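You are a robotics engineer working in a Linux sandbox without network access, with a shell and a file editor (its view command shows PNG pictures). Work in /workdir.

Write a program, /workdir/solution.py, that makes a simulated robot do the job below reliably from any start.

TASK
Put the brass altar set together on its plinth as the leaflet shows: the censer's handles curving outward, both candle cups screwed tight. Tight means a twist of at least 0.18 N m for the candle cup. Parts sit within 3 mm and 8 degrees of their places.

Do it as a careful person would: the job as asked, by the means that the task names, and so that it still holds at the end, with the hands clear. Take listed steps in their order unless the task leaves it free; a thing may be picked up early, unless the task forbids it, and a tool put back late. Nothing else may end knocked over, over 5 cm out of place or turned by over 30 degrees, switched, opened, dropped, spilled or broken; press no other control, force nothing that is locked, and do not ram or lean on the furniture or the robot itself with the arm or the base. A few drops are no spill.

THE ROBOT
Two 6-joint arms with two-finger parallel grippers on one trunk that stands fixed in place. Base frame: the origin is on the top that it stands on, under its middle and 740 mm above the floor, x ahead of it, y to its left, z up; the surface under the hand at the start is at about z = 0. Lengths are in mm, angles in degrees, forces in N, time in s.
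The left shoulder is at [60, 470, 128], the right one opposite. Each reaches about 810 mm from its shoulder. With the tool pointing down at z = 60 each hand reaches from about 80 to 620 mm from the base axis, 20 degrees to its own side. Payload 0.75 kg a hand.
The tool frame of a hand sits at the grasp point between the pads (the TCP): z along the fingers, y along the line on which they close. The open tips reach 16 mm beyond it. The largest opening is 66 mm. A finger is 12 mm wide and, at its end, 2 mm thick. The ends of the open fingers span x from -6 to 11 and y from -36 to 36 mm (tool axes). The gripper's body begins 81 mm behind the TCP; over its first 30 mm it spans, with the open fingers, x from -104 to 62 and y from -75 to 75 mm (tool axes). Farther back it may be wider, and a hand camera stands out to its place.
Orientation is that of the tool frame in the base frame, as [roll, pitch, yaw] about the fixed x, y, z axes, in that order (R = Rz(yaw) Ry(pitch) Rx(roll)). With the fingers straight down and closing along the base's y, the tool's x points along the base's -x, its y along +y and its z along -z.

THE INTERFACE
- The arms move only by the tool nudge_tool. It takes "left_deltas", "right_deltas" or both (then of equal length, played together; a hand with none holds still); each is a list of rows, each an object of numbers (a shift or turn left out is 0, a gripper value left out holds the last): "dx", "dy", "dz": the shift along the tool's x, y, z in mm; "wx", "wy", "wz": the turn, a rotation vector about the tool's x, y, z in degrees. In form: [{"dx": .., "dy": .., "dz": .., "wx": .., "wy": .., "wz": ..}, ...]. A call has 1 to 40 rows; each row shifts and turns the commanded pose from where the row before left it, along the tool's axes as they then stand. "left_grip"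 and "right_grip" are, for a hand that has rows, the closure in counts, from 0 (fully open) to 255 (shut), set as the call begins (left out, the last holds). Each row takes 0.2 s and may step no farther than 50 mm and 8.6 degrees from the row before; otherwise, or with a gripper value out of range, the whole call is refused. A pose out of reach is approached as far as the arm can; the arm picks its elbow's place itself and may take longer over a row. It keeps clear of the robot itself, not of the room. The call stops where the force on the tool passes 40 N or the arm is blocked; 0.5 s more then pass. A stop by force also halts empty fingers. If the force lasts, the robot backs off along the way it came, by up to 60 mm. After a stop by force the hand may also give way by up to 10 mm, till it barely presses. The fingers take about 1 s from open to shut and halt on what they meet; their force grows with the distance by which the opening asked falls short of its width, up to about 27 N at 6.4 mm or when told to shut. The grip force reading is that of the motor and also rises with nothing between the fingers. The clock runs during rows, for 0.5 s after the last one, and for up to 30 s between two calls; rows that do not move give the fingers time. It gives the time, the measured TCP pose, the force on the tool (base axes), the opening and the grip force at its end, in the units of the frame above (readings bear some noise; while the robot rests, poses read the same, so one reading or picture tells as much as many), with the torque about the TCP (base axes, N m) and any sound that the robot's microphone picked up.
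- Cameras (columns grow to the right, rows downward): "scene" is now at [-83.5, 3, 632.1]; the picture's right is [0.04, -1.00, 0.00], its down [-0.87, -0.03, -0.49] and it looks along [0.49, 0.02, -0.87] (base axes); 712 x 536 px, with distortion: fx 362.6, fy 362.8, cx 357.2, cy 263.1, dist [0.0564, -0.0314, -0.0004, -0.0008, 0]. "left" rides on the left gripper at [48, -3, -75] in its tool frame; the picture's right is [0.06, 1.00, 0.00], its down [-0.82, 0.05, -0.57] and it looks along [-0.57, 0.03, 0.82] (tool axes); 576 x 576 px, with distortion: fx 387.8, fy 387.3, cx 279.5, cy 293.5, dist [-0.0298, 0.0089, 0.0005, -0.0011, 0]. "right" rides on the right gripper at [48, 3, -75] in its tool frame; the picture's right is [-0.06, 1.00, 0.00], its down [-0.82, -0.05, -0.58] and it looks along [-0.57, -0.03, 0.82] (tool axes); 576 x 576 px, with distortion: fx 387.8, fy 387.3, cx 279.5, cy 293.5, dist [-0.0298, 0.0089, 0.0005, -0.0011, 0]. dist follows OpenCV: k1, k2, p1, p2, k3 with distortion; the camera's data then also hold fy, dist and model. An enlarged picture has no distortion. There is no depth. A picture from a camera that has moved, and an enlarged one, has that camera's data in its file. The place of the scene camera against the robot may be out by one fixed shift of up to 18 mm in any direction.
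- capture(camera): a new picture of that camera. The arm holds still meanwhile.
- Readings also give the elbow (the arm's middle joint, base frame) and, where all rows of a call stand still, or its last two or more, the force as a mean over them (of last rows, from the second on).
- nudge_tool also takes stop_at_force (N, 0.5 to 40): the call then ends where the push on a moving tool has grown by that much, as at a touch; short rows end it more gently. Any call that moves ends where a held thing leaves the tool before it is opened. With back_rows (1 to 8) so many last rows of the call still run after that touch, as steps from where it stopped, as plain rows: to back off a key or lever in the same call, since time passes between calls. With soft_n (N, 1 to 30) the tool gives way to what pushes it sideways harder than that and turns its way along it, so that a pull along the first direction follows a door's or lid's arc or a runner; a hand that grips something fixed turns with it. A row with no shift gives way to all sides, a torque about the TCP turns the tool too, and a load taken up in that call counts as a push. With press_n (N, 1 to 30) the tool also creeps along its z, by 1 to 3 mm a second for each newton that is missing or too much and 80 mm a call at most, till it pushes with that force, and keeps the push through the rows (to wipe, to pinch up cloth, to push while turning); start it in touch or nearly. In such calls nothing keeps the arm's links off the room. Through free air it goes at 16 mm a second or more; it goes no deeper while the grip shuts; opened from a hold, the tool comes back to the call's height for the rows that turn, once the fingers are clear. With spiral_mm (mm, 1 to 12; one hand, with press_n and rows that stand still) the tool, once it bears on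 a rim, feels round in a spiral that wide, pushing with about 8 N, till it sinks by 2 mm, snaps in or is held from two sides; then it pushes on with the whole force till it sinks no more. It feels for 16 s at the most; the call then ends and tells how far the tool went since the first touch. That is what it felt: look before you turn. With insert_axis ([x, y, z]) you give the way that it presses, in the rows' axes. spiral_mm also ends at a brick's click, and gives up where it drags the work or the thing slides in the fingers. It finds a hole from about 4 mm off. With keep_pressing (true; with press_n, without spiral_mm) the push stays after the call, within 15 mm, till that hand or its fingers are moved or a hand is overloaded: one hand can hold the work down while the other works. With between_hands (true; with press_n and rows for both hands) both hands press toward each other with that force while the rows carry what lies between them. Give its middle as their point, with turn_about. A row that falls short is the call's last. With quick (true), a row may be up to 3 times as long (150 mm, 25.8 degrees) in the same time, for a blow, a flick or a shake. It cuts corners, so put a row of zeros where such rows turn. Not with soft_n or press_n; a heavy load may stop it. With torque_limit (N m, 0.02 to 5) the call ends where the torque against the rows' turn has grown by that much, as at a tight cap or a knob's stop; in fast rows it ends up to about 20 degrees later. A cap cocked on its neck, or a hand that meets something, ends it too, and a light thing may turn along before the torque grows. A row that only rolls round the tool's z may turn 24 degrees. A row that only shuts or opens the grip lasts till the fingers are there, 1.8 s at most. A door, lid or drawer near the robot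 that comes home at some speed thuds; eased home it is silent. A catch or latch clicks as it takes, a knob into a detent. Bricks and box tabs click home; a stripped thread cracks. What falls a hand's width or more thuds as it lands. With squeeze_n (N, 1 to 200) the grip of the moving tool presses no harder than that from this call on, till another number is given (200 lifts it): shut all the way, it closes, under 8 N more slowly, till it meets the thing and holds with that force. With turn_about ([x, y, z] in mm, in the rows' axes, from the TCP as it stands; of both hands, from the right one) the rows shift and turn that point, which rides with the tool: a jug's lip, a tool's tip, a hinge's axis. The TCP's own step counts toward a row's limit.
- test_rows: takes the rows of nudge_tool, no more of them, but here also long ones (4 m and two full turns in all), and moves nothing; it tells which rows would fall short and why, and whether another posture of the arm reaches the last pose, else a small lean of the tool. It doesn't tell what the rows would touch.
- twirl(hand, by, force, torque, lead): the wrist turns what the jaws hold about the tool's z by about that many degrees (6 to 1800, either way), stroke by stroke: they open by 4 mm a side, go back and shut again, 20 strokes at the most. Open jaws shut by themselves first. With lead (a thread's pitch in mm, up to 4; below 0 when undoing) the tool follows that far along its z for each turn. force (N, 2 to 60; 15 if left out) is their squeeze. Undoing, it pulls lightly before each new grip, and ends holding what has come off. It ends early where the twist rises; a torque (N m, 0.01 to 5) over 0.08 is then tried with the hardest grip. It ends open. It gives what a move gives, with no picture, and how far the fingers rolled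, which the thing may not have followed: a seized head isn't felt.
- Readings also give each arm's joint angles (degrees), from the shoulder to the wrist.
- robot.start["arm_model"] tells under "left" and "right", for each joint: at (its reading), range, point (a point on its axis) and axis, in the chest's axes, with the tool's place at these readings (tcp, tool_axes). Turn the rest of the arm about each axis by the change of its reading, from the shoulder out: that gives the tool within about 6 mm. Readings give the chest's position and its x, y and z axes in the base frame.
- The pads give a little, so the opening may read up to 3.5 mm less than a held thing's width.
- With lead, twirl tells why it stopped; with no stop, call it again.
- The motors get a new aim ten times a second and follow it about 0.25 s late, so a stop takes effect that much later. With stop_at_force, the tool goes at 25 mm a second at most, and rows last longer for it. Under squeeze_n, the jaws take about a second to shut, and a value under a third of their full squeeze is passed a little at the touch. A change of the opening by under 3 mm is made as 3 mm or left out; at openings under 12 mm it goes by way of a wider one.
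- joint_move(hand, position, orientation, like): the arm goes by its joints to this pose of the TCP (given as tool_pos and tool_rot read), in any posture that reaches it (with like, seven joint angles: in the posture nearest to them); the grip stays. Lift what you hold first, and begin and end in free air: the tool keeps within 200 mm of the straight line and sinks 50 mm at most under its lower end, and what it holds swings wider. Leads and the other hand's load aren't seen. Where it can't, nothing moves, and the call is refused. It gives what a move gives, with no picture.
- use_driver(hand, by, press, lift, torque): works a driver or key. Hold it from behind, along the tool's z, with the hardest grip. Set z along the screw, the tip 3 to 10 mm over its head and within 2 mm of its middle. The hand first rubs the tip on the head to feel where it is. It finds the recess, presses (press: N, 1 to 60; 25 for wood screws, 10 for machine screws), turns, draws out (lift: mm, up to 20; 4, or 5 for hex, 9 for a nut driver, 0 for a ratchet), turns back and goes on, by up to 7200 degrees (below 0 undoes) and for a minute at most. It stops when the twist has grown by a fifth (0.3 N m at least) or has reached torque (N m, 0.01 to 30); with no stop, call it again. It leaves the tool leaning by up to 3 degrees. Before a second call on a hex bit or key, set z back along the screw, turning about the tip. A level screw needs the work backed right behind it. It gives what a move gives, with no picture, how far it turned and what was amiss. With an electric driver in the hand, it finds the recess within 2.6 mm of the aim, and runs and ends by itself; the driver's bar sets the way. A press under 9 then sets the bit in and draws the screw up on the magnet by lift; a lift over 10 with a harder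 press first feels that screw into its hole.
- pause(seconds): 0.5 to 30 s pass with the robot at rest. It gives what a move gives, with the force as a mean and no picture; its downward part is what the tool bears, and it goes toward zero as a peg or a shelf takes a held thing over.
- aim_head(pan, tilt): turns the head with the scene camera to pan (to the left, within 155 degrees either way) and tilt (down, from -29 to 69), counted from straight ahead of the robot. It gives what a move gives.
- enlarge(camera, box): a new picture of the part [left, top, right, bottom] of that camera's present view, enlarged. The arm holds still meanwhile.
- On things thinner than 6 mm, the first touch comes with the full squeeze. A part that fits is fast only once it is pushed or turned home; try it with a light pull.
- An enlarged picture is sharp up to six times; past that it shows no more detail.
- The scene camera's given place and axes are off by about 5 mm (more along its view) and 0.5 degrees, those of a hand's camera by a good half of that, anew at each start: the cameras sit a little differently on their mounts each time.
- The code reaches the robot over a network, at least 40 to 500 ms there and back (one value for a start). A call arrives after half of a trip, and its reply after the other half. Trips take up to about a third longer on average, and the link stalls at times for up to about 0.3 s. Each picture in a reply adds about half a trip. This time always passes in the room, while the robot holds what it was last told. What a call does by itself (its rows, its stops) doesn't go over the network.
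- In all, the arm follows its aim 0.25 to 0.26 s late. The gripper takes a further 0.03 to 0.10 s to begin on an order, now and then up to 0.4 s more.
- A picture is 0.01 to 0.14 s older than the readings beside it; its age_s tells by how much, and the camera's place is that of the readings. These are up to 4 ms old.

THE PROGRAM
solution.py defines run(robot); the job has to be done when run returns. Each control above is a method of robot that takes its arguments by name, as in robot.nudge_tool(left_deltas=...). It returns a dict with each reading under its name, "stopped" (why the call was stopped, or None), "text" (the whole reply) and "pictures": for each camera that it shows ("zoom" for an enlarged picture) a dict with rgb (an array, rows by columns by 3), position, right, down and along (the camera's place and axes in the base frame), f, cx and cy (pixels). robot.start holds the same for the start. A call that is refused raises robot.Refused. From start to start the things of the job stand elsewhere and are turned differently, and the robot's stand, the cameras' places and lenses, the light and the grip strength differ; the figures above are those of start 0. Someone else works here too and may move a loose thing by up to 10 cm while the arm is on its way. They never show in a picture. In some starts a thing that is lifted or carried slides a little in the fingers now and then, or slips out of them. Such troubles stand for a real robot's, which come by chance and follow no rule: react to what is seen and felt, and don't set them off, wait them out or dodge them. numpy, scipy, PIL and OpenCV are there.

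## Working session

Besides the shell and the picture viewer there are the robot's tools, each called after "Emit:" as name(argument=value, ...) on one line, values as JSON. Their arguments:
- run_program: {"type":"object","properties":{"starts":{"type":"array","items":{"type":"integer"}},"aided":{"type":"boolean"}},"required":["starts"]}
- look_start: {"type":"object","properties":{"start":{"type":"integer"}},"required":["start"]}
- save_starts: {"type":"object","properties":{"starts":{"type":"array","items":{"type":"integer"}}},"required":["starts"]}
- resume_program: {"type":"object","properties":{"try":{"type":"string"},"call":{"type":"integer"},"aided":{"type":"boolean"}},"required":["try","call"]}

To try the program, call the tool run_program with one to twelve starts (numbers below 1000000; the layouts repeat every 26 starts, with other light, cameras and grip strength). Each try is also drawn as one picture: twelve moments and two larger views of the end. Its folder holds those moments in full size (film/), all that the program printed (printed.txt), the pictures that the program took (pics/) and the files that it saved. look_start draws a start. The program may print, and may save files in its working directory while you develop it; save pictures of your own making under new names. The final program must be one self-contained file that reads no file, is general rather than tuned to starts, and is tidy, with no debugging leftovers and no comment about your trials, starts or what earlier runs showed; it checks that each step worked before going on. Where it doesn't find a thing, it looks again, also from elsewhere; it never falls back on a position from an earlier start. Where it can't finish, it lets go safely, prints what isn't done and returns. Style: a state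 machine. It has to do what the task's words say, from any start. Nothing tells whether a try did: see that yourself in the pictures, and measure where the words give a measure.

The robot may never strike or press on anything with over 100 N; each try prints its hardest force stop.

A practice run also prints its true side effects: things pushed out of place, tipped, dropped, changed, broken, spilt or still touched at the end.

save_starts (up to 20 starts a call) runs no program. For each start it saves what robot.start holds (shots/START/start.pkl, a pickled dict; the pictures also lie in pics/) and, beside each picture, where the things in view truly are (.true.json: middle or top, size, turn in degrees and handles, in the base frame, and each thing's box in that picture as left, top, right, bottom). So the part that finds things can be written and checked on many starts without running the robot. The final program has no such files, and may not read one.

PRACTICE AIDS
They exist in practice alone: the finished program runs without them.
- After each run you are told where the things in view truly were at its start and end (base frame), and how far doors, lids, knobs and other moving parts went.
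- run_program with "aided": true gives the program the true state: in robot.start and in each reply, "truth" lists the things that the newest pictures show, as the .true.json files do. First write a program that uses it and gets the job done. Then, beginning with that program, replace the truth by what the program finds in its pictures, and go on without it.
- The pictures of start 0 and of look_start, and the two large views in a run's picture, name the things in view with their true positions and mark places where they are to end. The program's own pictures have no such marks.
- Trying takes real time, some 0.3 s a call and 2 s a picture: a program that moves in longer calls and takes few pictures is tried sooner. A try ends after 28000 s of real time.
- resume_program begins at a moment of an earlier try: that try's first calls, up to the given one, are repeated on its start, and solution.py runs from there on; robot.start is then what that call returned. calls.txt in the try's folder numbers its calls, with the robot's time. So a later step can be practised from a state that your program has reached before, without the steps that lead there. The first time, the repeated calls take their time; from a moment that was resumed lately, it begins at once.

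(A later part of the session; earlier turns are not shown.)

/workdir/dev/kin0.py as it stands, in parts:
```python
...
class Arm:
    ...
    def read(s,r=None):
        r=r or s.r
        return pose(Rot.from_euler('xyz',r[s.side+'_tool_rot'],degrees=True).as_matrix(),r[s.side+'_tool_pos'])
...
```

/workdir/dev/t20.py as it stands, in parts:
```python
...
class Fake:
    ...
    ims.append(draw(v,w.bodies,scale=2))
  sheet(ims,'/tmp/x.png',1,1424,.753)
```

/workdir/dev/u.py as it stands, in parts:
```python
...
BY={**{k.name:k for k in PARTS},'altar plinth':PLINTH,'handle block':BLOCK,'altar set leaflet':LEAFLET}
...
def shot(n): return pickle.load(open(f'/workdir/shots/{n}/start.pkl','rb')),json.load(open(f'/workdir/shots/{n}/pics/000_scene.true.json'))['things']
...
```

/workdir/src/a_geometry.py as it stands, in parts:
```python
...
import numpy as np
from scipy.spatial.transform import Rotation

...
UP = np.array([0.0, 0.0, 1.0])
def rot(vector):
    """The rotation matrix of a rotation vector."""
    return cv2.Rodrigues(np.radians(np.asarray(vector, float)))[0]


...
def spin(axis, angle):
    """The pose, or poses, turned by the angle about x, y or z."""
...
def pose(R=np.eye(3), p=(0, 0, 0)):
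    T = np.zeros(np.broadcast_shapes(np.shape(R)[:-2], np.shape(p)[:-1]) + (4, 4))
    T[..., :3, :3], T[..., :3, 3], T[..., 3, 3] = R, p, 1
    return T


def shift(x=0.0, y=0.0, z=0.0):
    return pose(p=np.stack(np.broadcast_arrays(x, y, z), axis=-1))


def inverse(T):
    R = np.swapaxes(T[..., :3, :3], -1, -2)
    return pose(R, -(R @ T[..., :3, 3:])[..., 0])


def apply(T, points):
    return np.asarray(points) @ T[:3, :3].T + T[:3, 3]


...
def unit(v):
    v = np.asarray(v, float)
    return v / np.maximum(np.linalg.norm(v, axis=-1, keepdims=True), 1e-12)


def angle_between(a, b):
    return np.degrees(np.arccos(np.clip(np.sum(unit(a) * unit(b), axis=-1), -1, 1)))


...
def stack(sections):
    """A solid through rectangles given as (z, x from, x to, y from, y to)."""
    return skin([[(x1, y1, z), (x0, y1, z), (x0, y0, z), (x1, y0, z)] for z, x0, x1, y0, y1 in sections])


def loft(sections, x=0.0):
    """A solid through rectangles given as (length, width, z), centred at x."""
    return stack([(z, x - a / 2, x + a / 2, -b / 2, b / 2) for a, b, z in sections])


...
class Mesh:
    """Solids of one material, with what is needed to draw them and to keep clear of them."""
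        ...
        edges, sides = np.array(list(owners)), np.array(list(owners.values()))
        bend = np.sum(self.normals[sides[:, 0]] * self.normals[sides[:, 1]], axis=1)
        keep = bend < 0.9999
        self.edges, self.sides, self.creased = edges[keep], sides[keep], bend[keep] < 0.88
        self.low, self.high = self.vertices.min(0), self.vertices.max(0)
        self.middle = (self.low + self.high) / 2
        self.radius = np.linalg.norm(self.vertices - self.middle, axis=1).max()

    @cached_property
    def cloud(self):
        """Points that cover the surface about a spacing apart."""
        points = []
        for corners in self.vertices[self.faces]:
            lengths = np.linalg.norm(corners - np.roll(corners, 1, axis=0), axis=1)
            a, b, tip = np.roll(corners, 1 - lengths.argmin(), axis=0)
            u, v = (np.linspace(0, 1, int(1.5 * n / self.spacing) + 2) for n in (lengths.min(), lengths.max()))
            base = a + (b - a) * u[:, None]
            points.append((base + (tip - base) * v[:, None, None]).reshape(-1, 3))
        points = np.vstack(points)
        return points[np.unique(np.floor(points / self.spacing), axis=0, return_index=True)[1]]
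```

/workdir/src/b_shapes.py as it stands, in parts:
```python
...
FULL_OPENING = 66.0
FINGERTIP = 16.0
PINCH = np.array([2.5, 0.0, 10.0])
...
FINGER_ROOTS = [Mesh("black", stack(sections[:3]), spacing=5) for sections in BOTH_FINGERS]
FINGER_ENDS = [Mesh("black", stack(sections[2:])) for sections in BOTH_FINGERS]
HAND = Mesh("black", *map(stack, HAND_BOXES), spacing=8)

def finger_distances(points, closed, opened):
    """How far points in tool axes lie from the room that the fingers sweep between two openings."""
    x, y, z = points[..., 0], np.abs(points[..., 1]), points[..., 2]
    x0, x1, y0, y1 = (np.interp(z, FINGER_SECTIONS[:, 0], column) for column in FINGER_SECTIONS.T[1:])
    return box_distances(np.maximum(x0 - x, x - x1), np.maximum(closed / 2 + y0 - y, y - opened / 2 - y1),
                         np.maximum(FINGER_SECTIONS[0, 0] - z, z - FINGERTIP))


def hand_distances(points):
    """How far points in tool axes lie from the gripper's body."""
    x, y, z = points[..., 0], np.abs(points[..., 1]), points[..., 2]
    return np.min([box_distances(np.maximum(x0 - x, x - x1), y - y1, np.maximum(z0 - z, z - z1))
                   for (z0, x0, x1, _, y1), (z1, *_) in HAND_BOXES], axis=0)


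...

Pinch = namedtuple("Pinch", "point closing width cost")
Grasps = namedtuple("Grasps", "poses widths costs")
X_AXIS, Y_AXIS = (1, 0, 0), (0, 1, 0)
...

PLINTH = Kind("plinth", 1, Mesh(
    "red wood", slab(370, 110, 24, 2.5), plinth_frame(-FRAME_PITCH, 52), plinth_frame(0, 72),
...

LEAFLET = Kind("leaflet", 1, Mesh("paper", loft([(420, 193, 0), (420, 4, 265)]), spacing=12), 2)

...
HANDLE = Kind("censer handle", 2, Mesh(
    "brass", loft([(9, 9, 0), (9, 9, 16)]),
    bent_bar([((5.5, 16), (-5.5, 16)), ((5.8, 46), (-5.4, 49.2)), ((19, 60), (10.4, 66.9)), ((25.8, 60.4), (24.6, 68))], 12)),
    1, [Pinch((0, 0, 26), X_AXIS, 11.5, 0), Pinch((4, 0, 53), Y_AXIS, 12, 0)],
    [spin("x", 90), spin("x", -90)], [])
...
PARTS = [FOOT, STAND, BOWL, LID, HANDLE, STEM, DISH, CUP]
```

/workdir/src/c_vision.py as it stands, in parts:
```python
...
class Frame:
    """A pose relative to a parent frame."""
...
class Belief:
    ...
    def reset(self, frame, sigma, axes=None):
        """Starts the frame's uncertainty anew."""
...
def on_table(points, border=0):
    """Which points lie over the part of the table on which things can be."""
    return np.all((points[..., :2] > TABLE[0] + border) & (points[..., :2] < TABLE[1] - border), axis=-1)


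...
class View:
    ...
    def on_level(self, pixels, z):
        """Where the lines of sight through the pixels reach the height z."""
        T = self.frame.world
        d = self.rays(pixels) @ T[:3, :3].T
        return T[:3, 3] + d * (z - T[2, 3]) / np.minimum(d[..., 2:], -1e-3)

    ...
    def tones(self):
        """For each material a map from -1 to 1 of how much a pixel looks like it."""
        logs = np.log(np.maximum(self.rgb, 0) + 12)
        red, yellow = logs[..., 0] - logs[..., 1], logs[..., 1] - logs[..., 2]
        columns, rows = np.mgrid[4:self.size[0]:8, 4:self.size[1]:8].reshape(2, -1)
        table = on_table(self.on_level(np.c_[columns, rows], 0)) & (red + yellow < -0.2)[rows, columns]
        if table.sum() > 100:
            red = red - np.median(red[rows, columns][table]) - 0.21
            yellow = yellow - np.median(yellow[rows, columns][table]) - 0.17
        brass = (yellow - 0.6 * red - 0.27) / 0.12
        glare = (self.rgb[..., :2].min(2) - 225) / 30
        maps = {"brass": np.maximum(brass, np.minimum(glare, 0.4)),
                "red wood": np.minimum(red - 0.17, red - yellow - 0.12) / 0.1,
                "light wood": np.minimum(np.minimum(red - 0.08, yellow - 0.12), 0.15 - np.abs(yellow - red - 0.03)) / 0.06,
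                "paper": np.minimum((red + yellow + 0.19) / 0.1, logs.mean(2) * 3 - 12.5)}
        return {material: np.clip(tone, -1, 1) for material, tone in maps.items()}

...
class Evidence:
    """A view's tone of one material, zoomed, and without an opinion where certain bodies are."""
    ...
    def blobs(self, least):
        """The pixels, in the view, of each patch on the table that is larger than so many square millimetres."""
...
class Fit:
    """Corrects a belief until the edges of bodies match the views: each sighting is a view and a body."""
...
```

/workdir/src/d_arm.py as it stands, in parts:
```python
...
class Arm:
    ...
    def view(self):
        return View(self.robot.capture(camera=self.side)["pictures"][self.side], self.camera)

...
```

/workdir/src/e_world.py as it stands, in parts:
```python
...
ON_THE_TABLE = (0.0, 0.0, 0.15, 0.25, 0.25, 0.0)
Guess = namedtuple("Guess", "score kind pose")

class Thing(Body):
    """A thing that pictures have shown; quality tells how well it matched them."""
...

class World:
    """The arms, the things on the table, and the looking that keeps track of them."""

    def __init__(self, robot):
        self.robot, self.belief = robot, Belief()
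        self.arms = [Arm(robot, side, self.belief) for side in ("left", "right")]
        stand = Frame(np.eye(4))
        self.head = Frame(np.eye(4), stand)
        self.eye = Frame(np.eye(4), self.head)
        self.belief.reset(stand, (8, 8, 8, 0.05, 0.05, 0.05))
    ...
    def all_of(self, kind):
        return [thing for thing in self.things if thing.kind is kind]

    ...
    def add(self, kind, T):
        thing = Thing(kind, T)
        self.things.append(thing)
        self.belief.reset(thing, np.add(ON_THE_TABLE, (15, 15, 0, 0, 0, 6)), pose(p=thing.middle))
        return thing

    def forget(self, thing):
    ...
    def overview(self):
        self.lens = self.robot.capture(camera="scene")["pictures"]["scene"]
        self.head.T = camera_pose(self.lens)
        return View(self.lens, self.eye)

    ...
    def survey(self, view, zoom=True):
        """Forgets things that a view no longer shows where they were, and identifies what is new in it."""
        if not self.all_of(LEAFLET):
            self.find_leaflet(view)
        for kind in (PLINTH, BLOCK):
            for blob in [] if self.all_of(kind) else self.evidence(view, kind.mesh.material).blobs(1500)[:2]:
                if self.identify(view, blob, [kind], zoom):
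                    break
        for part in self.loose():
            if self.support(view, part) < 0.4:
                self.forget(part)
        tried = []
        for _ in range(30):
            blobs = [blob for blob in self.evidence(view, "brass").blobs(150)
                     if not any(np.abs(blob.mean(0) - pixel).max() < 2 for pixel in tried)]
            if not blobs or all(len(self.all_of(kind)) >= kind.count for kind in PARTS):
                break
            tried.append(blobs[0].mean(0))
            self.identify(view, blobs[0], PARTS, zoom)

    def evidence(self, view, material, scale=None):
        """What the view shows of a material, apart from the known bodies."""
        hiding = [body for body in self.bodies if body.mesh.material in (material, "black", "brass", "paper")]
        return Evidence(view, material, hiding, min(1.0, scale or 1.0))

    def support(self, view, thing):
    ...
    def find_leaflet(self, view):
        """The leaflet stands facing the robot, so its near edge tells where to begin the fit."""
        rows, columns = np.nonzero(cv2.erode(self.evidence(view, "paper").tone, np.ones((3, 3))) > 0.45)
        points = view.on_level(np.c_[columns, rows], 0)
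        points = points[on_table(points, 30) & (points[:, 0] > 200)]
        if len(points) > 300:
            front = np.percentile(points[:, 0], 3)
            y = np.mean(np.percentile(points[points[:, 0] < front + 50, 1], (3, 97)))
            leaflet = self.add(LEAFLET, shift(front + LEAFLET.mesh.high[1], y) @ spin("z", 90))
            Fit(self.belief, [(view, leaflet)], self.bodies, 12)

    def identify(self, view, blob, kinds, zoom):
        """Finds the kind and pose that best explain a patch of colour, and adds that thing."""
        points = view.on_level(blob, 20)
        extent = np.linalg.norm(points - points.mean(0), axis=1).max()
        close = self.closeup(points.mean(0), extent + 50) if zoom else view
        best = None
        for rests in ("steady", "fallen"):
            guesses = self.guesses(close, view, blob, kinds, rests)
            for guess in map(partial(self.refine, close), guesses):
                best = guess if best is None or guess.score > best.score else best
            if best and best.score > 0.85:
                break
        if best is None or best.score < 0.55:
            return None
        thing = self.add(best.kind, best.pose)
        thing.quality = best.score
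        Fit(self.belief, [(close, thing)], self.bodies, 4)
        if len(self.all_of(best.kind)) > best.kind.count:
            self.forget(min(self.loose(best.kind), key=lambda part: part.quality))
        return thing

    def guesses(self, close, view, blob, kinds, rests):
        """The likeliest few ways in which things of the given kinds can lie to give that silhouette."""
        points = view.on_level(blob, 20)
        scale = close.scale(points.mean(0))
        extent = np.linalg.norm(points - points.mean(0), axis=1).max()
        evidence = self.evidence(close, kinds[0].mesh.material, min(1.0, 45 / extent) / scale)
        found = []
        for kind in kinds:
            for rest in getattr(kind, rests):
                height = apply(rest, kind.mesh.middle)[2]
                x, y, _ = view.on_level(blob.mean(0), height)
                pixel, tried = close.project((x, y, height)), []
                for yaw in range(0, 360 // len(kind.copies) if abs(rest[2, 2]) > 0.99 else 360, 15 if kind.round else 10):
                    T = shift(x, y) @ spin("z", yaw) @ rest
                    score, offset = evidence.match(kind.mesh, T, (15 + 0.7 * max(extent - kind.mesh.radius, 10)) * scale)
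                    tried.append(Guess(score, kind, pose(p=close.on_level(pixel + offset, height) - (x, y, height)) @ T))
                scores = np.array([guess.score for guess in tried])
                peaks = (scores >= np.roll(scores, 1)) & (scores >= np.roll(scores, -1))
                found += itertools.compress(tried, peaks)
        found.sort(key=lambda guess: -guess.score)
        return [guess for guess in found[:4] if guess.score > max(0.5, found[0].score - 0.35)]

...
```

View /tmp/x.png

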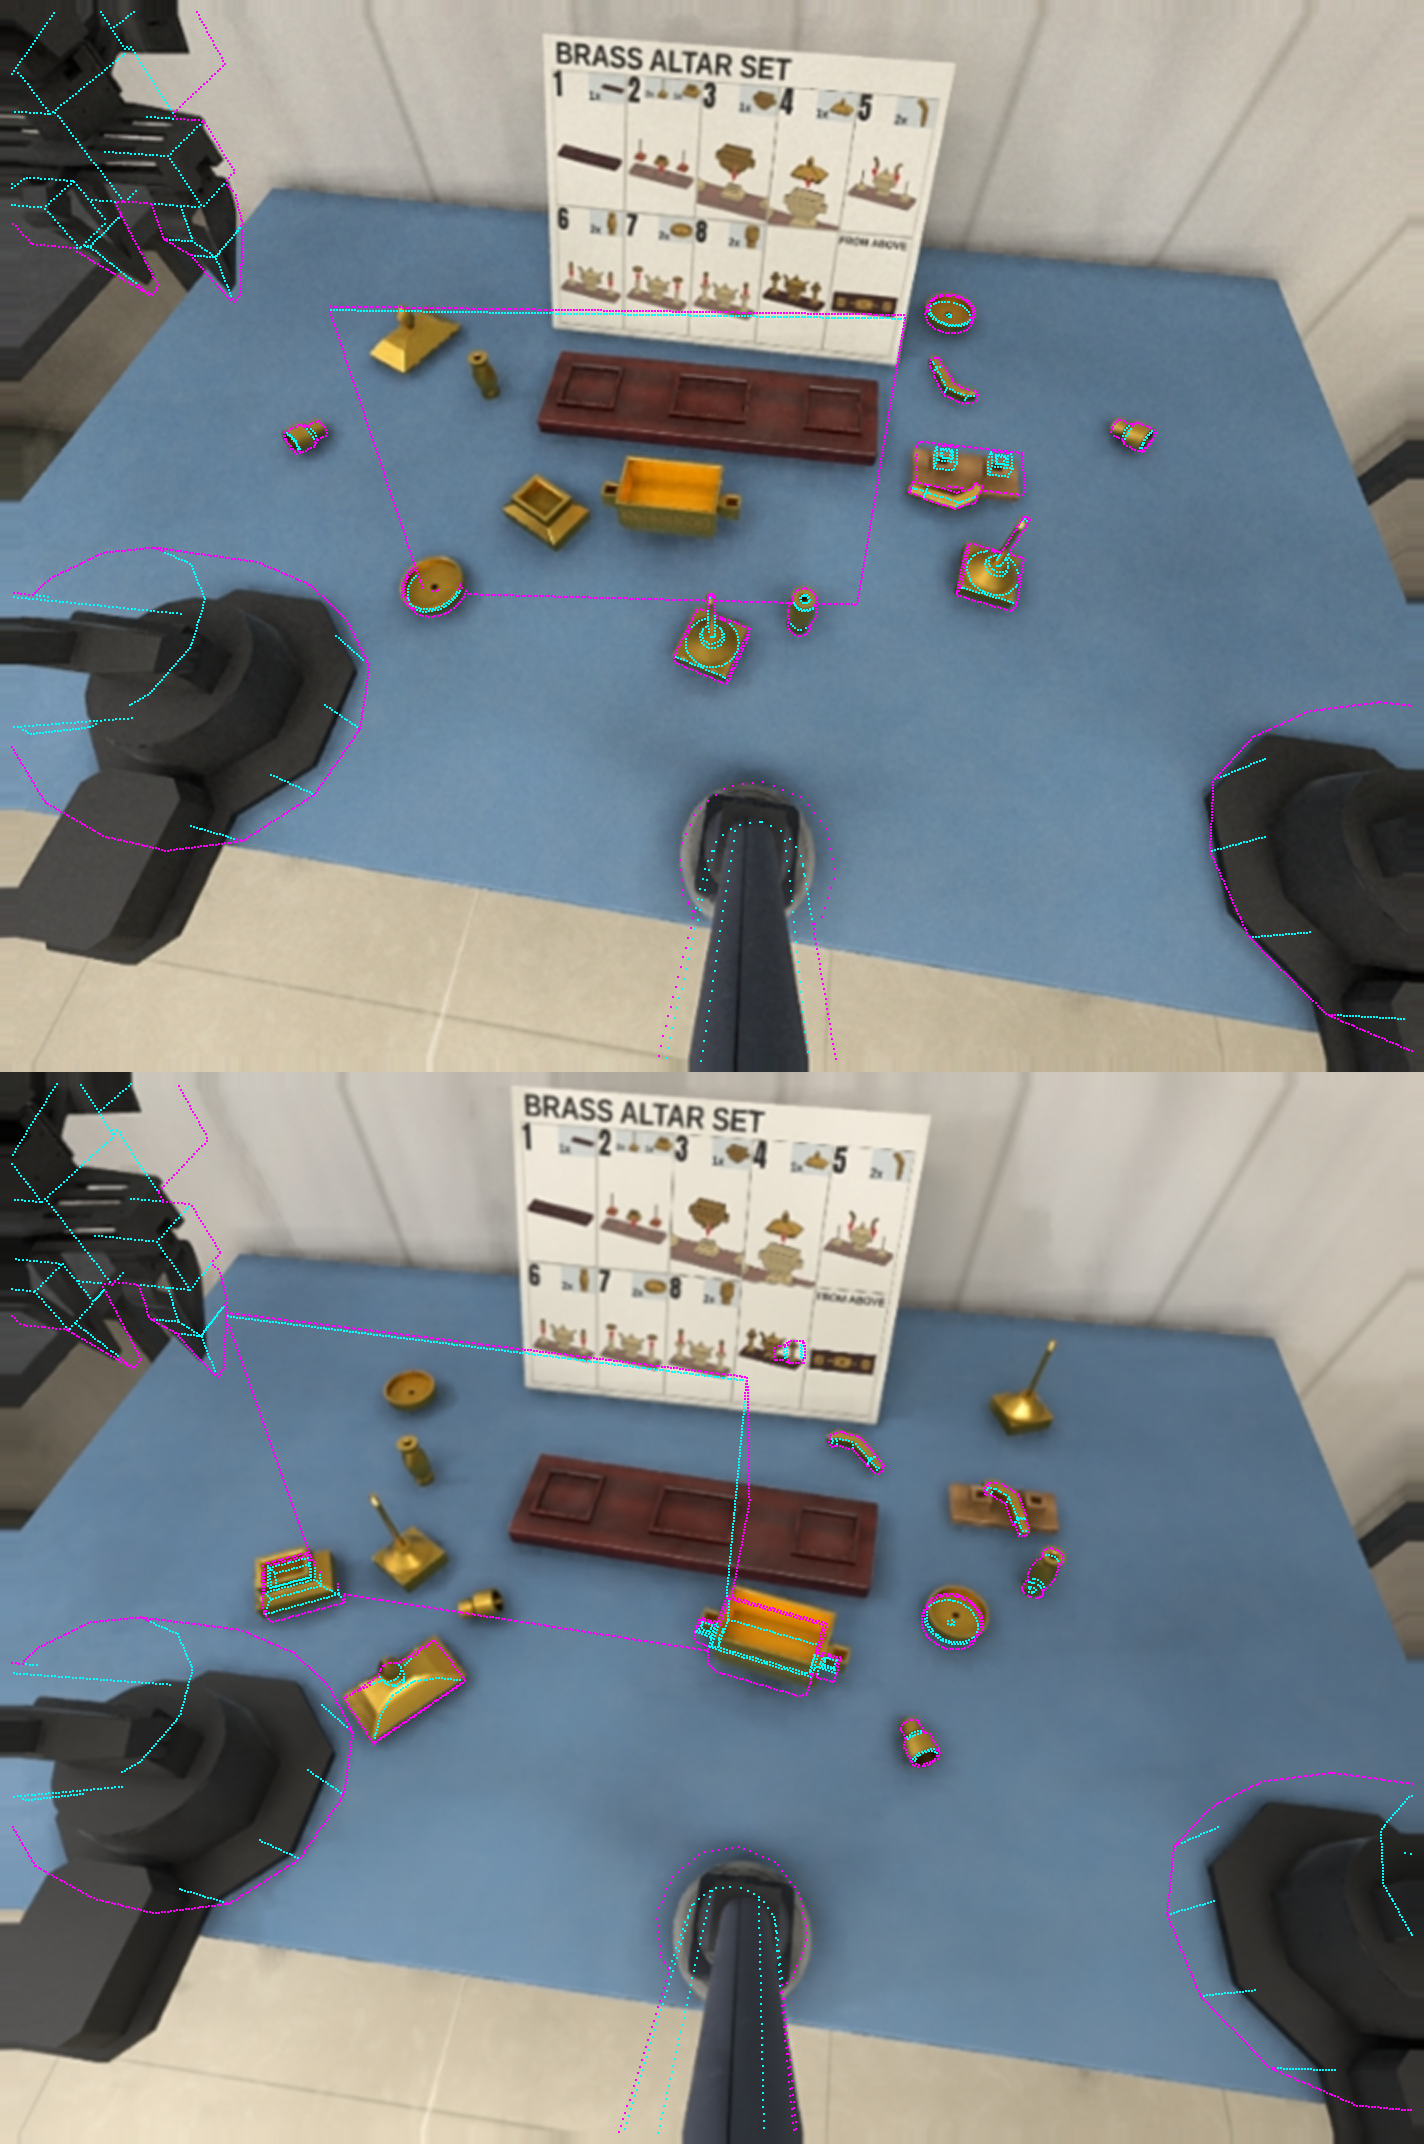

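```bash
cd /workdir; python - <<'E'
s=open('src/c_vision.py').read()
s=s.replace('''"paper": np.minimum((red + yellow + 0.19) / 0.1, logs.mean(2) * 3 - 12.5)}''','''"paper": np.minimum((0.3 - np.abs(red + yellow - 0.11)) / 0.1, logs.mean(2) * 3 - 12.5)}''')
open('src/c_vision.py','w').write(s)
s=open('src/e_world.py').read()
i=s.index('        rows, columns = np.nonzero(cv2.erode'); j=s.index('    def identify')
s=s[:i]+'''        evidence = self.evidence(view, "paper")
        points = view.on_level(np.mgrid[:view.size[0], :view.size[1]].T, 0)
        evidence.tone[~on_table(points, 10)] = 0
        for blob in evidence.blobs(15000)[:1]:
            points = view.on_level(blob, 0)
            front = np.percentile(points[:, 0], 3)
            y = np.mean(np.percentile(points[points[:, 0] < front + 50, 1], (2, 98)))
            leaflet = self.add(LEAFLET, shift(front + LEAFLET.mesh.high[1], y) @ spin("z", 90))
            Fit(self.belief, [(view, leaflet)], self.bodies, 12)

'''+s[j:]
open('src/e_world.py','w').write(s)
E
cd dev; sed -i "s/sheet(ims,'\/tmp\/x.png',1,1424,.753)/sheet([i[:800,200:1300] for i in ims],'\/tmp\/x.png',2,900,.73)/" t20.py; python t20.py ../runs/009_start4 ../runs/009_start11
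```

```text
5.7284581661224365 16 15
plinth           q 0.98 err [11.29 -8.45 -0.07] ang 1.0
censer stand     q 0.95 err [ 9.54 -4.36 -0.  ] ang 1.0
censer bowl      q 0.92 err [ 8.52 -4.8   0.08] ang 0.5
censer lid       q 0.83 err [13.42 -4.56 -0.42] ang 0.5
censer handle    q 0.94 err [ 10.1  -11.63  -0.01] ang 0.5
candlestick foot q 0.87 err [ 6.71 -4.45 -0.48] ang 0.9
candlestick stem q 0.95 err [12.1  -4.7   0.04] ang 0.4
drip dish        q 0.95 err [ 8.44 -3.04  0.01] ang 0.1
censer handle    q 0.94 err [177.1  -25.63  -6.01] ang 54.5
candlestick foot q 0.93 err [ 6.78 -9.09 -0.47] ang 0.4
candlestick stem q 0.90 err [ 6.14 -6.11  0.02] ang 0.2
drip dish        q 0.95 err [ 13.09 -12.84   0.05] ang 0.5
candle cup       q 0.87 err [11.48 -4.14  0.02] ang 1.2
candle cup       q 0.93 err [  9.29 -13.29   0.02] ang 0.4
handle block     q 0.78 err [ 7.86 -6.    0.01] ang 0.8
5.827579021453857 16 14
plinth           q 0.89 err [-5.82  6.79  0.03] ang 0.5
censer stand     q 0.96 err [-6.37  8.77 -0.07] ang 0.5
censer bowl      q 0.96 err [-1.32  5.29  0.04] ang 0.9
censer lid       q 0.93 err [-5.58  6.09 -0.41] ang 1.0
censer handle    q 0.93 err [-3.12  7.63 -0.04] ang 0.2
candlestick foot q 0.91 err [-4.46  7.89 -0.5 ] ang 0.5
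candlestick stem q 0.94 err [-6.03  8.51  0.04] ang 0.5
drip dish        q 0.94 err [-7.11  8.54 -0.03] ang 0.7
censer handle    q 0.75 err [  7.13   2.72 -10.01] ang 1.0
candlestick foot q 0.91 err [-298.46  639.89   -0.5 ] ang 36.2
candlestick stem q 0.93 err [-0.95  5.22  0.03] ang 0.5
drip dish        q 0.95 err [-0.93  5.25 -0.03] ang 0.4
candle cup       q 0.92 err [-4.64  6.76  0.01] ang 0.6
candle cup       q 0.94 err [-1.54  3.26  0.01] ang 1.3
MISSING handle block
```

View /tmp/x.png

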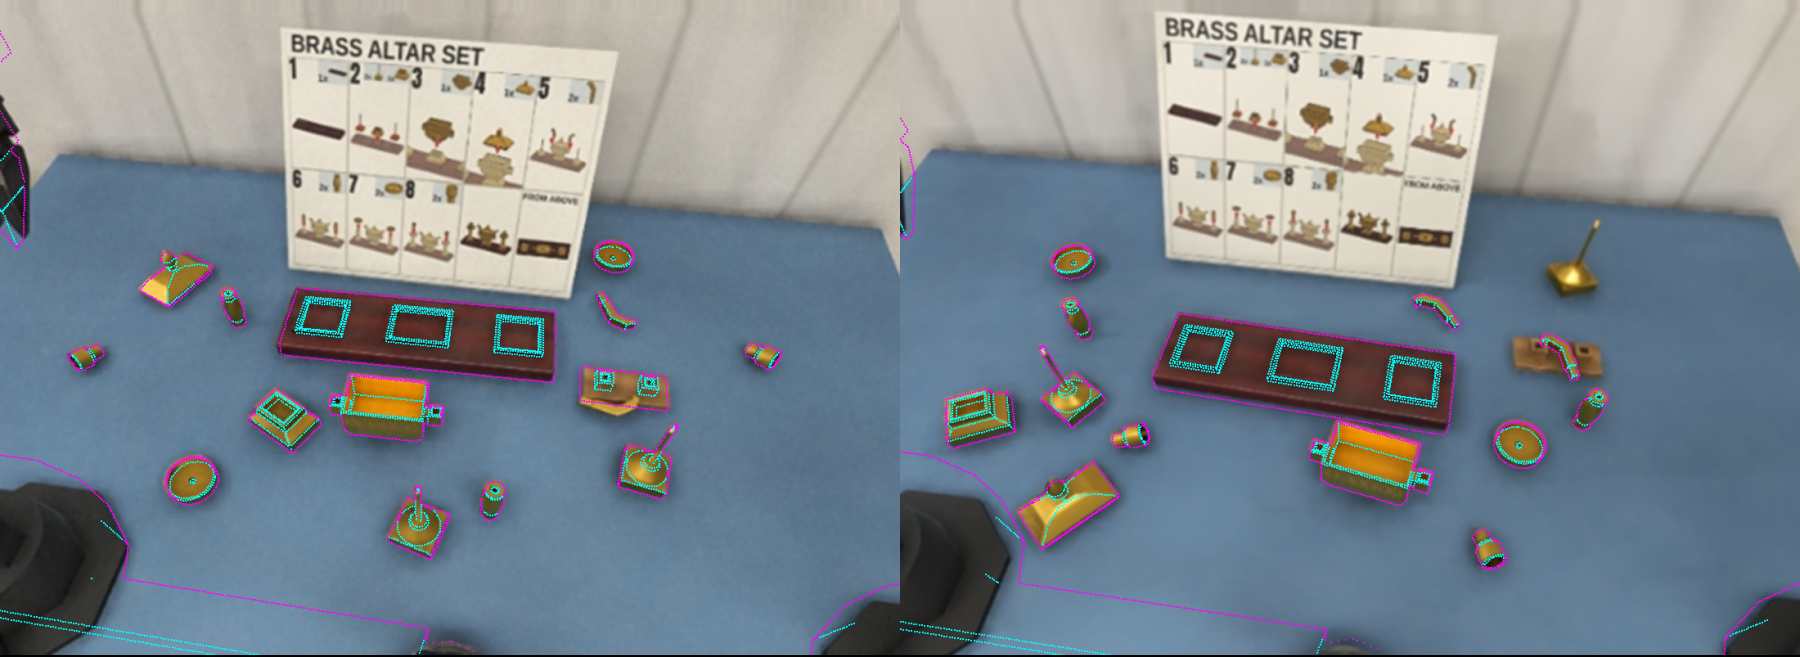

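```bash
cd /workdir; python - <<'E'
s=open('src/e_world.py').read()
s=s.replace("evidence.tone[~on_table(points, 10)] = 0","evidence.tone[~on_table(points, 10) | (points[..., 0] < 200)] = 0")
s=s.replace('''        thing = Thing(kind, T)
        self.things.append(thing)
        self.belief.reset(thing, np.add(ON_THE_TABLE, (15, 15, 0, 0, 0, 6)), pose(p=thing.middle))
        return thing
''','''        """Adds a thing that lies on the table or, where it overlaps another, perhaps on that."""
        thing = Thing(kind, T)
        perched = kind in PARTS and any(overlap(thing, other) for other in self.things if other.kind is not LEAFLET)
        self.things.append(thing)
        self.belief.reset(thing, np.add(PERCHED if perched else ON_THE_TABLE, (15, 15, 0, 0, 0, 6)), pose(p=thing.middle))
        return thing
''')
s=s.replace('''Guess = namedtuple''','''PERCHED = (0.0, 0.0, 8.0, 10.0, 10.0, 0.0)
Guess = namedtuple''')
s=s.replace('''class World:
''','''def overlap(a, b):
    """Whether two bodies come close as seen from above."""
    if np.linalg.norm((a.middle - b.middle)[:2]) > a.mesh.radius + b.mesh.radius:
        return False
    first, second = (apply(body.world, body.mesh.cloud)[:, :2] for body in (a, b))
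    return KDTree(second).query(first[::5])[0].min() < 3


class World:
''')
s=s.replace("(15 + 0.7 * max(extent - kind.mesh.radius, 10)) * scale","(18 + 0.7 * abs(extent - kind.mesh.radius)) * scale")
s=s.replace('''        return Evidence(view, material, hiding, min(1.0, scale or 1.0))
''','''        evidence = Evidence(view, material, hiding, min(1.0, zoom))
        if material != "brass":
            evidence.tone[Evidence(view, "brass", [], evidence.zoom).tone > 0.45] = 0
        return evidence
''').replace("def evidence(self, view, material, scale=None)","def evidence(self, view, material, zoom=1.0)")
s=s.replace(".blobs(1500)[:2]",".blobs(600)[:2]")
open('src/e_world.py','w').write(s)
s=open('src/a_geometry.py').read()
s=s.replace("from scipy.spatial.transform","from scipy.spatial import KDTree\nfrom scipy.spatial.transform")
open('src/a_geometry.py','w').write(s)
E
cd dev; python t20.py ../runs/009_start4 ../runs/009_start11 | grep -v "q 0.9"
```

```text
5.0239338874816895 15 16
censer lid       q 0.83 err [14.49 -2.02 -0.44] ang 0.4
candlestick foot q 0.87 err [ 7.95 -2.   -0.53] ang 0.8
censer handle    q 0.82 err [14.03 -7.12 -4.89] ang 37.2
candle cup       q 0.87 err [12.75 -1.63  0.02] ang 1.1
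handle block     q 0.76 err [ 7.9  -5.99 -0.01] ang 0.9
4.281501293182373 15 16
censer handle    q 0.80 err [18.42  5.   -5.15] ang 3.7
handle block     q 0.82 err [13.94  6.73 -0.01] ang 1.0
```

View /tmp/x.png

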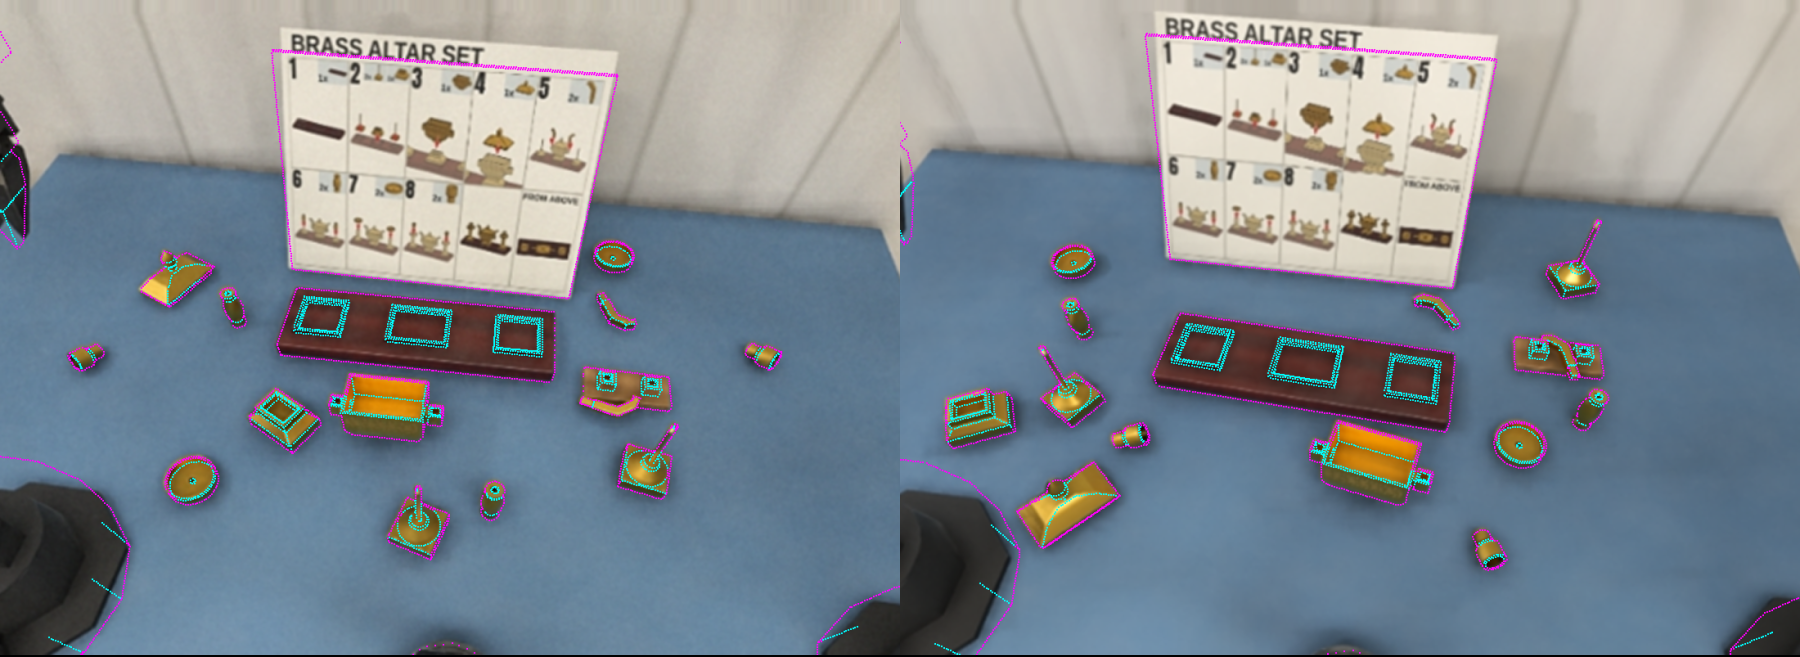

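```bash
cd /workdir/dev; cat > /tmp/t.py <<'E'
import sys; sys.path.insert(0,'/workdir/dev')
from t20 import *
r=Fake('../runs/009_start4'); w=World(r); v=w.overview()
print([o for o in pickle.load(open('../runs/009_start4/truth.pkl','rb')) if 'leaf' in o['name']])
print(v.on_level(np.array([(276.4,162.3),(448.1,181.3)]),0))
for z in(240,265,290): print(v.on_level(np.array([(272.1,16.9),(477.3,30.9)]),z))
E
python /tmp/t.py
```

```text
[]
[[ 586.01  313.79    0.  ]
 [ 579.59 -122.12    0.  ]]
[[ 802.22  333.93  240.  ]
 [ 802.79 -133.63  240.  ]]
[[ 746.46  313.54  265.  ]
 [ 746.99 -124.49  265.  ]]
[[ 690.7   293.14  290.  ]
 [ 691.19 -115.35  290.  ]]
```

```bash
cd /workdir; python - <<'E'
s=open('src/b_shapes.py').read()
s=s.replace('''Mesh("paper", loft([(420, 193, 0), (420, 4, 265)]), spacing=12), 2)''','''Mesh(
    "paper", stack([(0, -210, 210, -96, 96), (265, -210, 210, -76, -72)]), spacing=12), 1)''')
open('src/b_shapes.py','w').write(s)
E
cd dev; python t20.py ../runs/009_start4 ../runs/009_start11 | awk 'NR<4 || (NR>16&&NR<20)'
cat > t21.py <<'E'
from t20 import *
# survey on the start pictures of all layouts, without zoom
for n in map(int,sys.argv[1:]):
    s,truth=shot(n); r=Fake.__new__(Fake); r.start=s; r.log=[('capture',{'camera':'scene'},s)]; w=World(r)
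    t=time.time(); v=w.overview(); w.survey(v,False); bad=[]
    for o in truth:
        k=BY[o['name']]; c=w.all_of(k); d=min([np.linalg.norm(t.middle-o['centre']) for t in c],default=999)
        if d>28: bad.append((k.name[-6:],round(d)))
    print(n,round(time.time()-t),len(w.things),len(truth),bad,[ (t.kind.name[-6:],round(t.quality,2)) for t in w.things if 0<t.quality<.75])
E
python t21.py 0 1 2 3 5 6 7 8 9 10 12 13 > /tmp/a & python t21.py 14 15 16 17 18 19 20 21 22 23 24 25; wait; cat /tmp/a
```

```text
5.751256227493286 15 16
plinth           q 0.82 err [17.36 -3.94  0.  ] ang 0.2
censer stand     q 0.94 err [12.83  0.46  0.05] ang 0.9
5.200625419616699 15 16
plinth           q 0.94 err [16.95  9.16 -0.02] ang 0.8
censer stand     q 0.97 err [ 6.08 13.97  0.04] ang 0.9
14 10 13 16 [('plinth', 35), ('er lid', 41), ('k foot', 42), ('k stem', 37), ('p dish', 999), ('k foot', 785), ('p dish', 999), (' block', 30), ('eaflet', 134)] []
15 11 11 16 [('plinth', 30), ('er lid', 999), ('handle', 33), ('k stem', 999), ('p dish', 35), ('handle', 455), ('k foot', 584), ('k stem', 999), ('le cup', 33), ('eaflet', 90)] []
16 8 14 16 [('plinth', 34), (' stand', 28), ('er lid', 44), ('p dish', 36), ('handle', 383), ('k foot', 742), ('le cup', 40), ('eaflet', 98)] []
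17 15 14 15 [('handle', 380), ('k stem', 405)] []
18 14 15 16 [('k foot', 693)] [('le cup', np.float64(0.75))]
19 11 15 16 [('eaflet', 999)] [(' block', np.float64(0.73)), ('handle', np.float64(0.56))]
20 17 16 15 [] [(' block', np.float64(0.74))]
21 11 15 16 [('handle', 383), ('k stem', 40), ('eaflet', 96)] [('k stem', np.float64(0.7))]
22 19 15 16 [('k foot', 78), ('k stem', 29), ('k foot', 609), ('eaflet', 117)] [('handle', np.float64(0.58))]
23 19 16 16 [('er lid', 29), ('k stem', 42)] [('p dish', np.float64(0.72)), ('handle', np.float64(0.74))]
24 17 16 15 [] [('le cup', np.float64(0.71))]
25 13 13 16 [('handle', 999), ('handle', 999), ('k stem', 224), ('eaflet', 89)] [('k foot', np.float64(0.68))]
0 12 16 16 [('eaflet', 91)] []
1 15 15 16 [('er lid', 433), ('k stem', 34), ('handle', 473), ('k stem', 34), ('eaflet', 139)] [('r bowl', np.float64(0.62))]
2 15 16 15 [] [('handle', np.float64(0.65)), ('handle', np.float64(0.72))]
3 13 16 15 [('k foot', 48)] []
5 18 15 15 [('er lid', 999)] [('le cup', np.float64(0.7))]
6 13 15 16 [('k foot', 601), ('eaflet', 82)] [(' stand', np.float64(0.73)), ('handle', np.float64(0.74))]
7 8 15 16 [('k stem', 684), ('k stem', 42)] []
8 15 15 15 [('k stem', 709), ('le cup', 166)] [(' stand', np.float64(0.74)), ('k foot', np.float64(0.75))]
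9 22 15 15 [('k stem', 401), ('le cup', 292)] []
10 10 13 16 [('plinth', 32), ('er lid', 46), ('k foot', 36), ('p dish', 35), ('k foot', 861), ('k stem', 728), ('le cup', 30), ('le cup', 678), (' block', 34), ('eaflet', 102)] [('plinth', np.float64(0.73))]
12 13 15 15 [('k foot', 467), ('k stem', 37)] []
13 11 13 16 [('er lid', 999), ('k stem', 355), ('k foot', 749), ('eaflet', 123)] []
```

```bash
cd /workdir; python - <<'E'
s=open('src/b_shapes.py').read()
s=s.replace('''Pinch = namedtuple("Pinch", "point closing width cost")''','''# Where and along which line the fingers close, on what width, at what cost, and how far their tips pass the point.
Pinch = namedtuple("Pinch", "point closing width cost overlap", defaults=(0, 6))''')
i=s.index('    @cached_property\n    def grasps'); j=s.index('PLINTH = Kind')
s=s[:i]+'''    @cached_property
    def grasps(self):
        """The tool poses, in the part's frame, that the open hand can reach and at which only the pads touch it."""
        found = []
        for pinch, side, angle in itertools.product(self.pinches, (1, -1), range(0, 360, 10)):
            y = side * unit(pinch.closing)
            z = rot(y * angle) @ unit(np.cross(y, np.cross(y, UP)))
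            T = pose(np.array([np.cross(y, z), y, z]).T, pinch.point) @ shift(-PINCH[0], 0, pinch.overlap - FINGERTIP)
            points, opened = apply(inverse(T), self.mesh.cloud), opening_for(pinch.width)
            if (finger_distances(points, pinch.width, pinch.width).min() > -0.3 and hand_distances(points).min() > 10
                    and all(finger_distances(points + back * UP, opened, opened).min() > 2.5 for back in (10, 25, 45))):
                found.append((T, pinch.width, pinch.cost))
        return Grasps(*map(np.array, zip(*found)))

    @cached_property
    def handovers(self):
        """Pairs of grasps that two hands can have at once: the giver's, the taker's and the part's turn between."""
        poses, widths, _ = self.grasps
        turns = spin("z", [90, 270]) if self.round else self.copies
        found = []
        for give, take, turn in itertools.product(range(len(poses)), range(len(poses)), turns):
            T = inverse(poses[take]) @ inverse(turn) @ poses[give]
            if abs(T[1, 1]) < 0.1 and T[2, 2] < 0.2 and (give + take) % 2 == 0:
                opened = [opening_for(widths[k]) for k in (give, take)]
                fingers = np.vstack([mesh.cloud + (0, sign * y / 2, 0) for y in (widths[give], opened[0])
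                                     for mesh, sign in zip(FINGER_ENDS + FINGER_ROOTS, (1, -1, 1, -1))])
                fingers, hand = apply(T, fingers[::3]), apply(T, HAND.cloud[::3])
                room = finger_distances(np.vstack([fingers, hand]), widths[take], opened[1]).min()
                if room > 4 and min(hand_distances(hand).min() - 15, hand_distances(fingers).min()) > 15:
                    found.append((give, take, turn, room))
        return found


'''+s[j:]
s=s.replace('''def finger_distances(''','''def opening_for(width):
    return min(width + 14, FULL_OPENING)


def finger_distances(''')
s=s.replace("Pinch((0, 0, 26), X_AXIS, 11.5, 0), Pinch((4, 0, 53), Y_AXIS, 12, 0)","Pinch((0, 0, 26), X_AXIS, 11.5, overlap=4), Pinch((4, 0, 53), Y_AXIS, 12)")
import re
s=re.sub(r"(Y_AXIS, [\d.]+), 0\)",r"\1)",s)
open('src/b_shapes.py','w').write(s)
s=open('src/e_world.py').read()
s=s.replace('''            Fit(self.belief, [(view, leaflet)], self.bodies, 12)
''','''            view = copy.copy(view)
            view.frame = Frame(view.frame.world)
            Fit(self.belief, [(view, leaflet)], self.bodies, 12)
''')
open('src/e_world.py','w').write(s)
s=open('src/a_geometry.py').read()
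s="import copy\n"+s
open('src/a_geometry.py','w').write(s)
E
cat > /tmp/t.py <<'E'
import sys; sys.path.insert(0,'/workdir/dev')
from u import *
for k in PARTS:
    t=time.time(); g=k.grasps; t1=time.time(); h=k.handovers
    print(k.name,len(k.mesh.cloud),len(g.poses),len(h),round(t1-t,2),round(time.time()-t1,2),sorted(set(np.round(angle_between(g.poses[:,:3,2],-UP)).astype(int).tolist())))
g=HANDLE.grasps
print([(np.round(g.poses[a][:3,2],1).tolist(),np.round(g.poses[b][:3,2],1).tolist(),round(r)) for a,b,_,r in HANDLE.handovers if g.widths[a]<12 and g.poses[a][1,2]<-.98])
E
python /tmp/t.py
```

```text
candlestick foot 1341 92 0 0.08 0.82 [0, 10, 20, 30, 40, 50, 60, 70, 80, 90, 100, 110, 120]
censer stand 1759 141 2312 0.11 1.78 [0, 10, 20, 30, 40, 50, 60, 70, 80, 90, 100, 110, 120, 130, 140, 150, 160, 170, 180]
censer bowl 4923 72 0 0.11 0.15 [0, 10, 20, 30, 40, 50, 60, 70, 80, 90, 100, 110, 120, 130, 140, 150, 160, 170, 180]
censer lid 1975 164 0 0.15 1.18 [0, 10, 20, 30, 40, 50, 60, 70, 80, 90, 100, 110]
censer handle 405 128 1349 0.06 1.06 [0, 10, 20, 30, 40, 50, 60, 70, 80, 90, 100, 110, 120, 130, 140, 150, 160, 170, 180]
candlestick stem 804 72 1104 0.06 0.9 [0, 10, 20, 30, 40, 50, 60, 70, 80, 90, 100, 110, 120, 130, 140, 150, 160, 170, 180]
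drip dish 1060 72 1872 0.07 1.21 [0, 10, 20, 30, 40, 50, 60, 70, 80, 90, 100, 110, 120, 130, 140, 150, 160, 170, 180]
candle cup 616 72 1192 0.05 0.92 [0, 10, 20, 30, 40, 50, 60, 70, 80, 90, 100, 110, 120, 130, 140, 150, 160, 170, 180]
[([0.0, -1.0, 0.2], [0.0, 0.0, -1.0], 13), ([0.0, -1.0, 0.2], [-0.3, 0.0, -0.9], 12), ([0.0, -1.0, 0.2], [-0.6, 0.0, -0.8], 12), ([0.0, -1.0, 0.2], [-0.9, 0.0, -0.5], 13), ([0.0, -1.0, 0.2], [0.9, 0.0, -0.5], 12), ([0.0, -1.0, 0.2], [0.6, 0.0, -0.8], 12), ([0.0, -1.0, 0.2], [0.3, 0.0, -0.9], 13), ([0.0, -1.0, 0.2], [0.0, 0.0, -1.0], 13), ([0.0, -1.0, 0.2], [0.3, 0.0, -0.9], 13), ([0.0, -1.0, 0.2], [0.6, 0.0, -0.8], 12), ([0.0, -1.0, 0.2], [0.9, 0.0, -0.5], 12), ([0.0, -1.0, 0.2], [-0.9, 0.0, -0.5], 13), ([0.0, -1.0, 0.2], [-0.6, 0.0, -0.8], 12), ([0.0, -1.0, 0.2], [-0.3, 0.0, -0.9], 12), ([0.0, -1.0, 0.0], [-0.8, 0.0, -0.6], 10), ([0.0, -1.0, 0.0], [0.8, 0.0, -0.6], 8), ([0.0, -1.0, 0.0], [0.8, 0.0, -0.6], 9), ([0.0, -1.0, 0.0], [-0.8, 0.0, -0.6], 10), ([0.0, -1.0, -0.2], [0.0, 0.0, -1.0], 8), ([0.0, -1.0, -0.2], [-0.3, 0.0, -0.9], 7), ([0.0, -1.0, -0.2], [-0.6, 0.0, -0.8], 8), ([0.0, -1.0, -0.2], [0.6, 0.0, -0.8], 8), ([0.0, -1.0, -0.2], [0.3, 0.0, -0.9], 9), ([0.0, -1.0, -0.2], [0.0, 0.0, -1.0], 8), ([0.0, -1.0, -0.2], [0.3, 0.0, -0.9], 9), ([0.0, -1.0, -0.2], [0.6, 0.0, -0.8], 8), ([0.0, -1.0, -0.2], [-0.6, 0.0, -0.8], 7), ([0.0, -1.0, -0.2], [-0.3, 0.0, -0.9], 7), ([0.0, -1.0, -0.0], [-0.2, 0.0, -1.0], 11), ([0.0, -1.0, -0.0], [-0.5, 0.0, -0.9], 11), ([0.0, -1.0, -0.0], [-0.8, 0.0, -0.6], 12), ([0.0, -1.0, -0.0], [0.8, 0.0, -0.6], 10), ([0.0, -1.0, -0.0], [0.5, 0.0, -0.9], 12), ([0.0, -1.0, -0.0], [0.2, 0.0, -1.0], 12), ([0.0, -1.0, -0.0], [0.2, 0.0, -1.0], 12), ([0.0, -1.0, -0.0], [0.5, 0.0, -0.9], 12), ([0.0, -1.0, -0.0], [0.8, 0.0,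 -0.6], 11), ([0.0, -1.0, -0.0], [-0.8, 0.0, -0.6], 11), ([0.0, -1.0, -0.0], [-0.5, 0.0, -0.9], 10), ([0.0, -1.0, -0.0], [-0.2, 0.0, -1.0], 11), ([0.0, -1.0, 0.2], [0.0, 0.0, -1.0], 15), ([0.0, -1.0, 0.2], [-0.3, 0.0, -0.9], 14), ([0.0, -1.0, 0.2], [-0.6, 0.0, -0.8], 14), ([0.0, -1.0, 0.2], [-0.9, 0.0, -0.5], 16), ([0.0, -1.0, 0.2], [1.0, 0.0, -0.2], 14), ([0.0, -1.0, 0.2], [0.9, 0.0, -0.5], 14), ([0.0, -1.0, 0.2], [0.6, 0.0, -0.8], 14), ([0.0, -1.0, 0.2], [0.3, 0.0, -0.9], 15), ([0.0, -1.0, 0.2], [0.0, 0.0, -1.0], 15), ([0.0, -1.0, 0.2], [0.3, 0.0, -0.9], 15), ([0.0, -1.0, 0.2], [0.6, 0.0, -0.8], 14), ([0.0, -1.0, 0.2], [0.9, 0.0, -0.5], 14), ([0.0, -1.0, 0.2], [-0.9, 0.0, -0.5], 15), ([0.0, -1.0, 0.2], [-0.6, 0.0, -0.8], 14), ([0.0, -1.0, 0.2], [-0.3, 0.0, -0.9], 14)]
```

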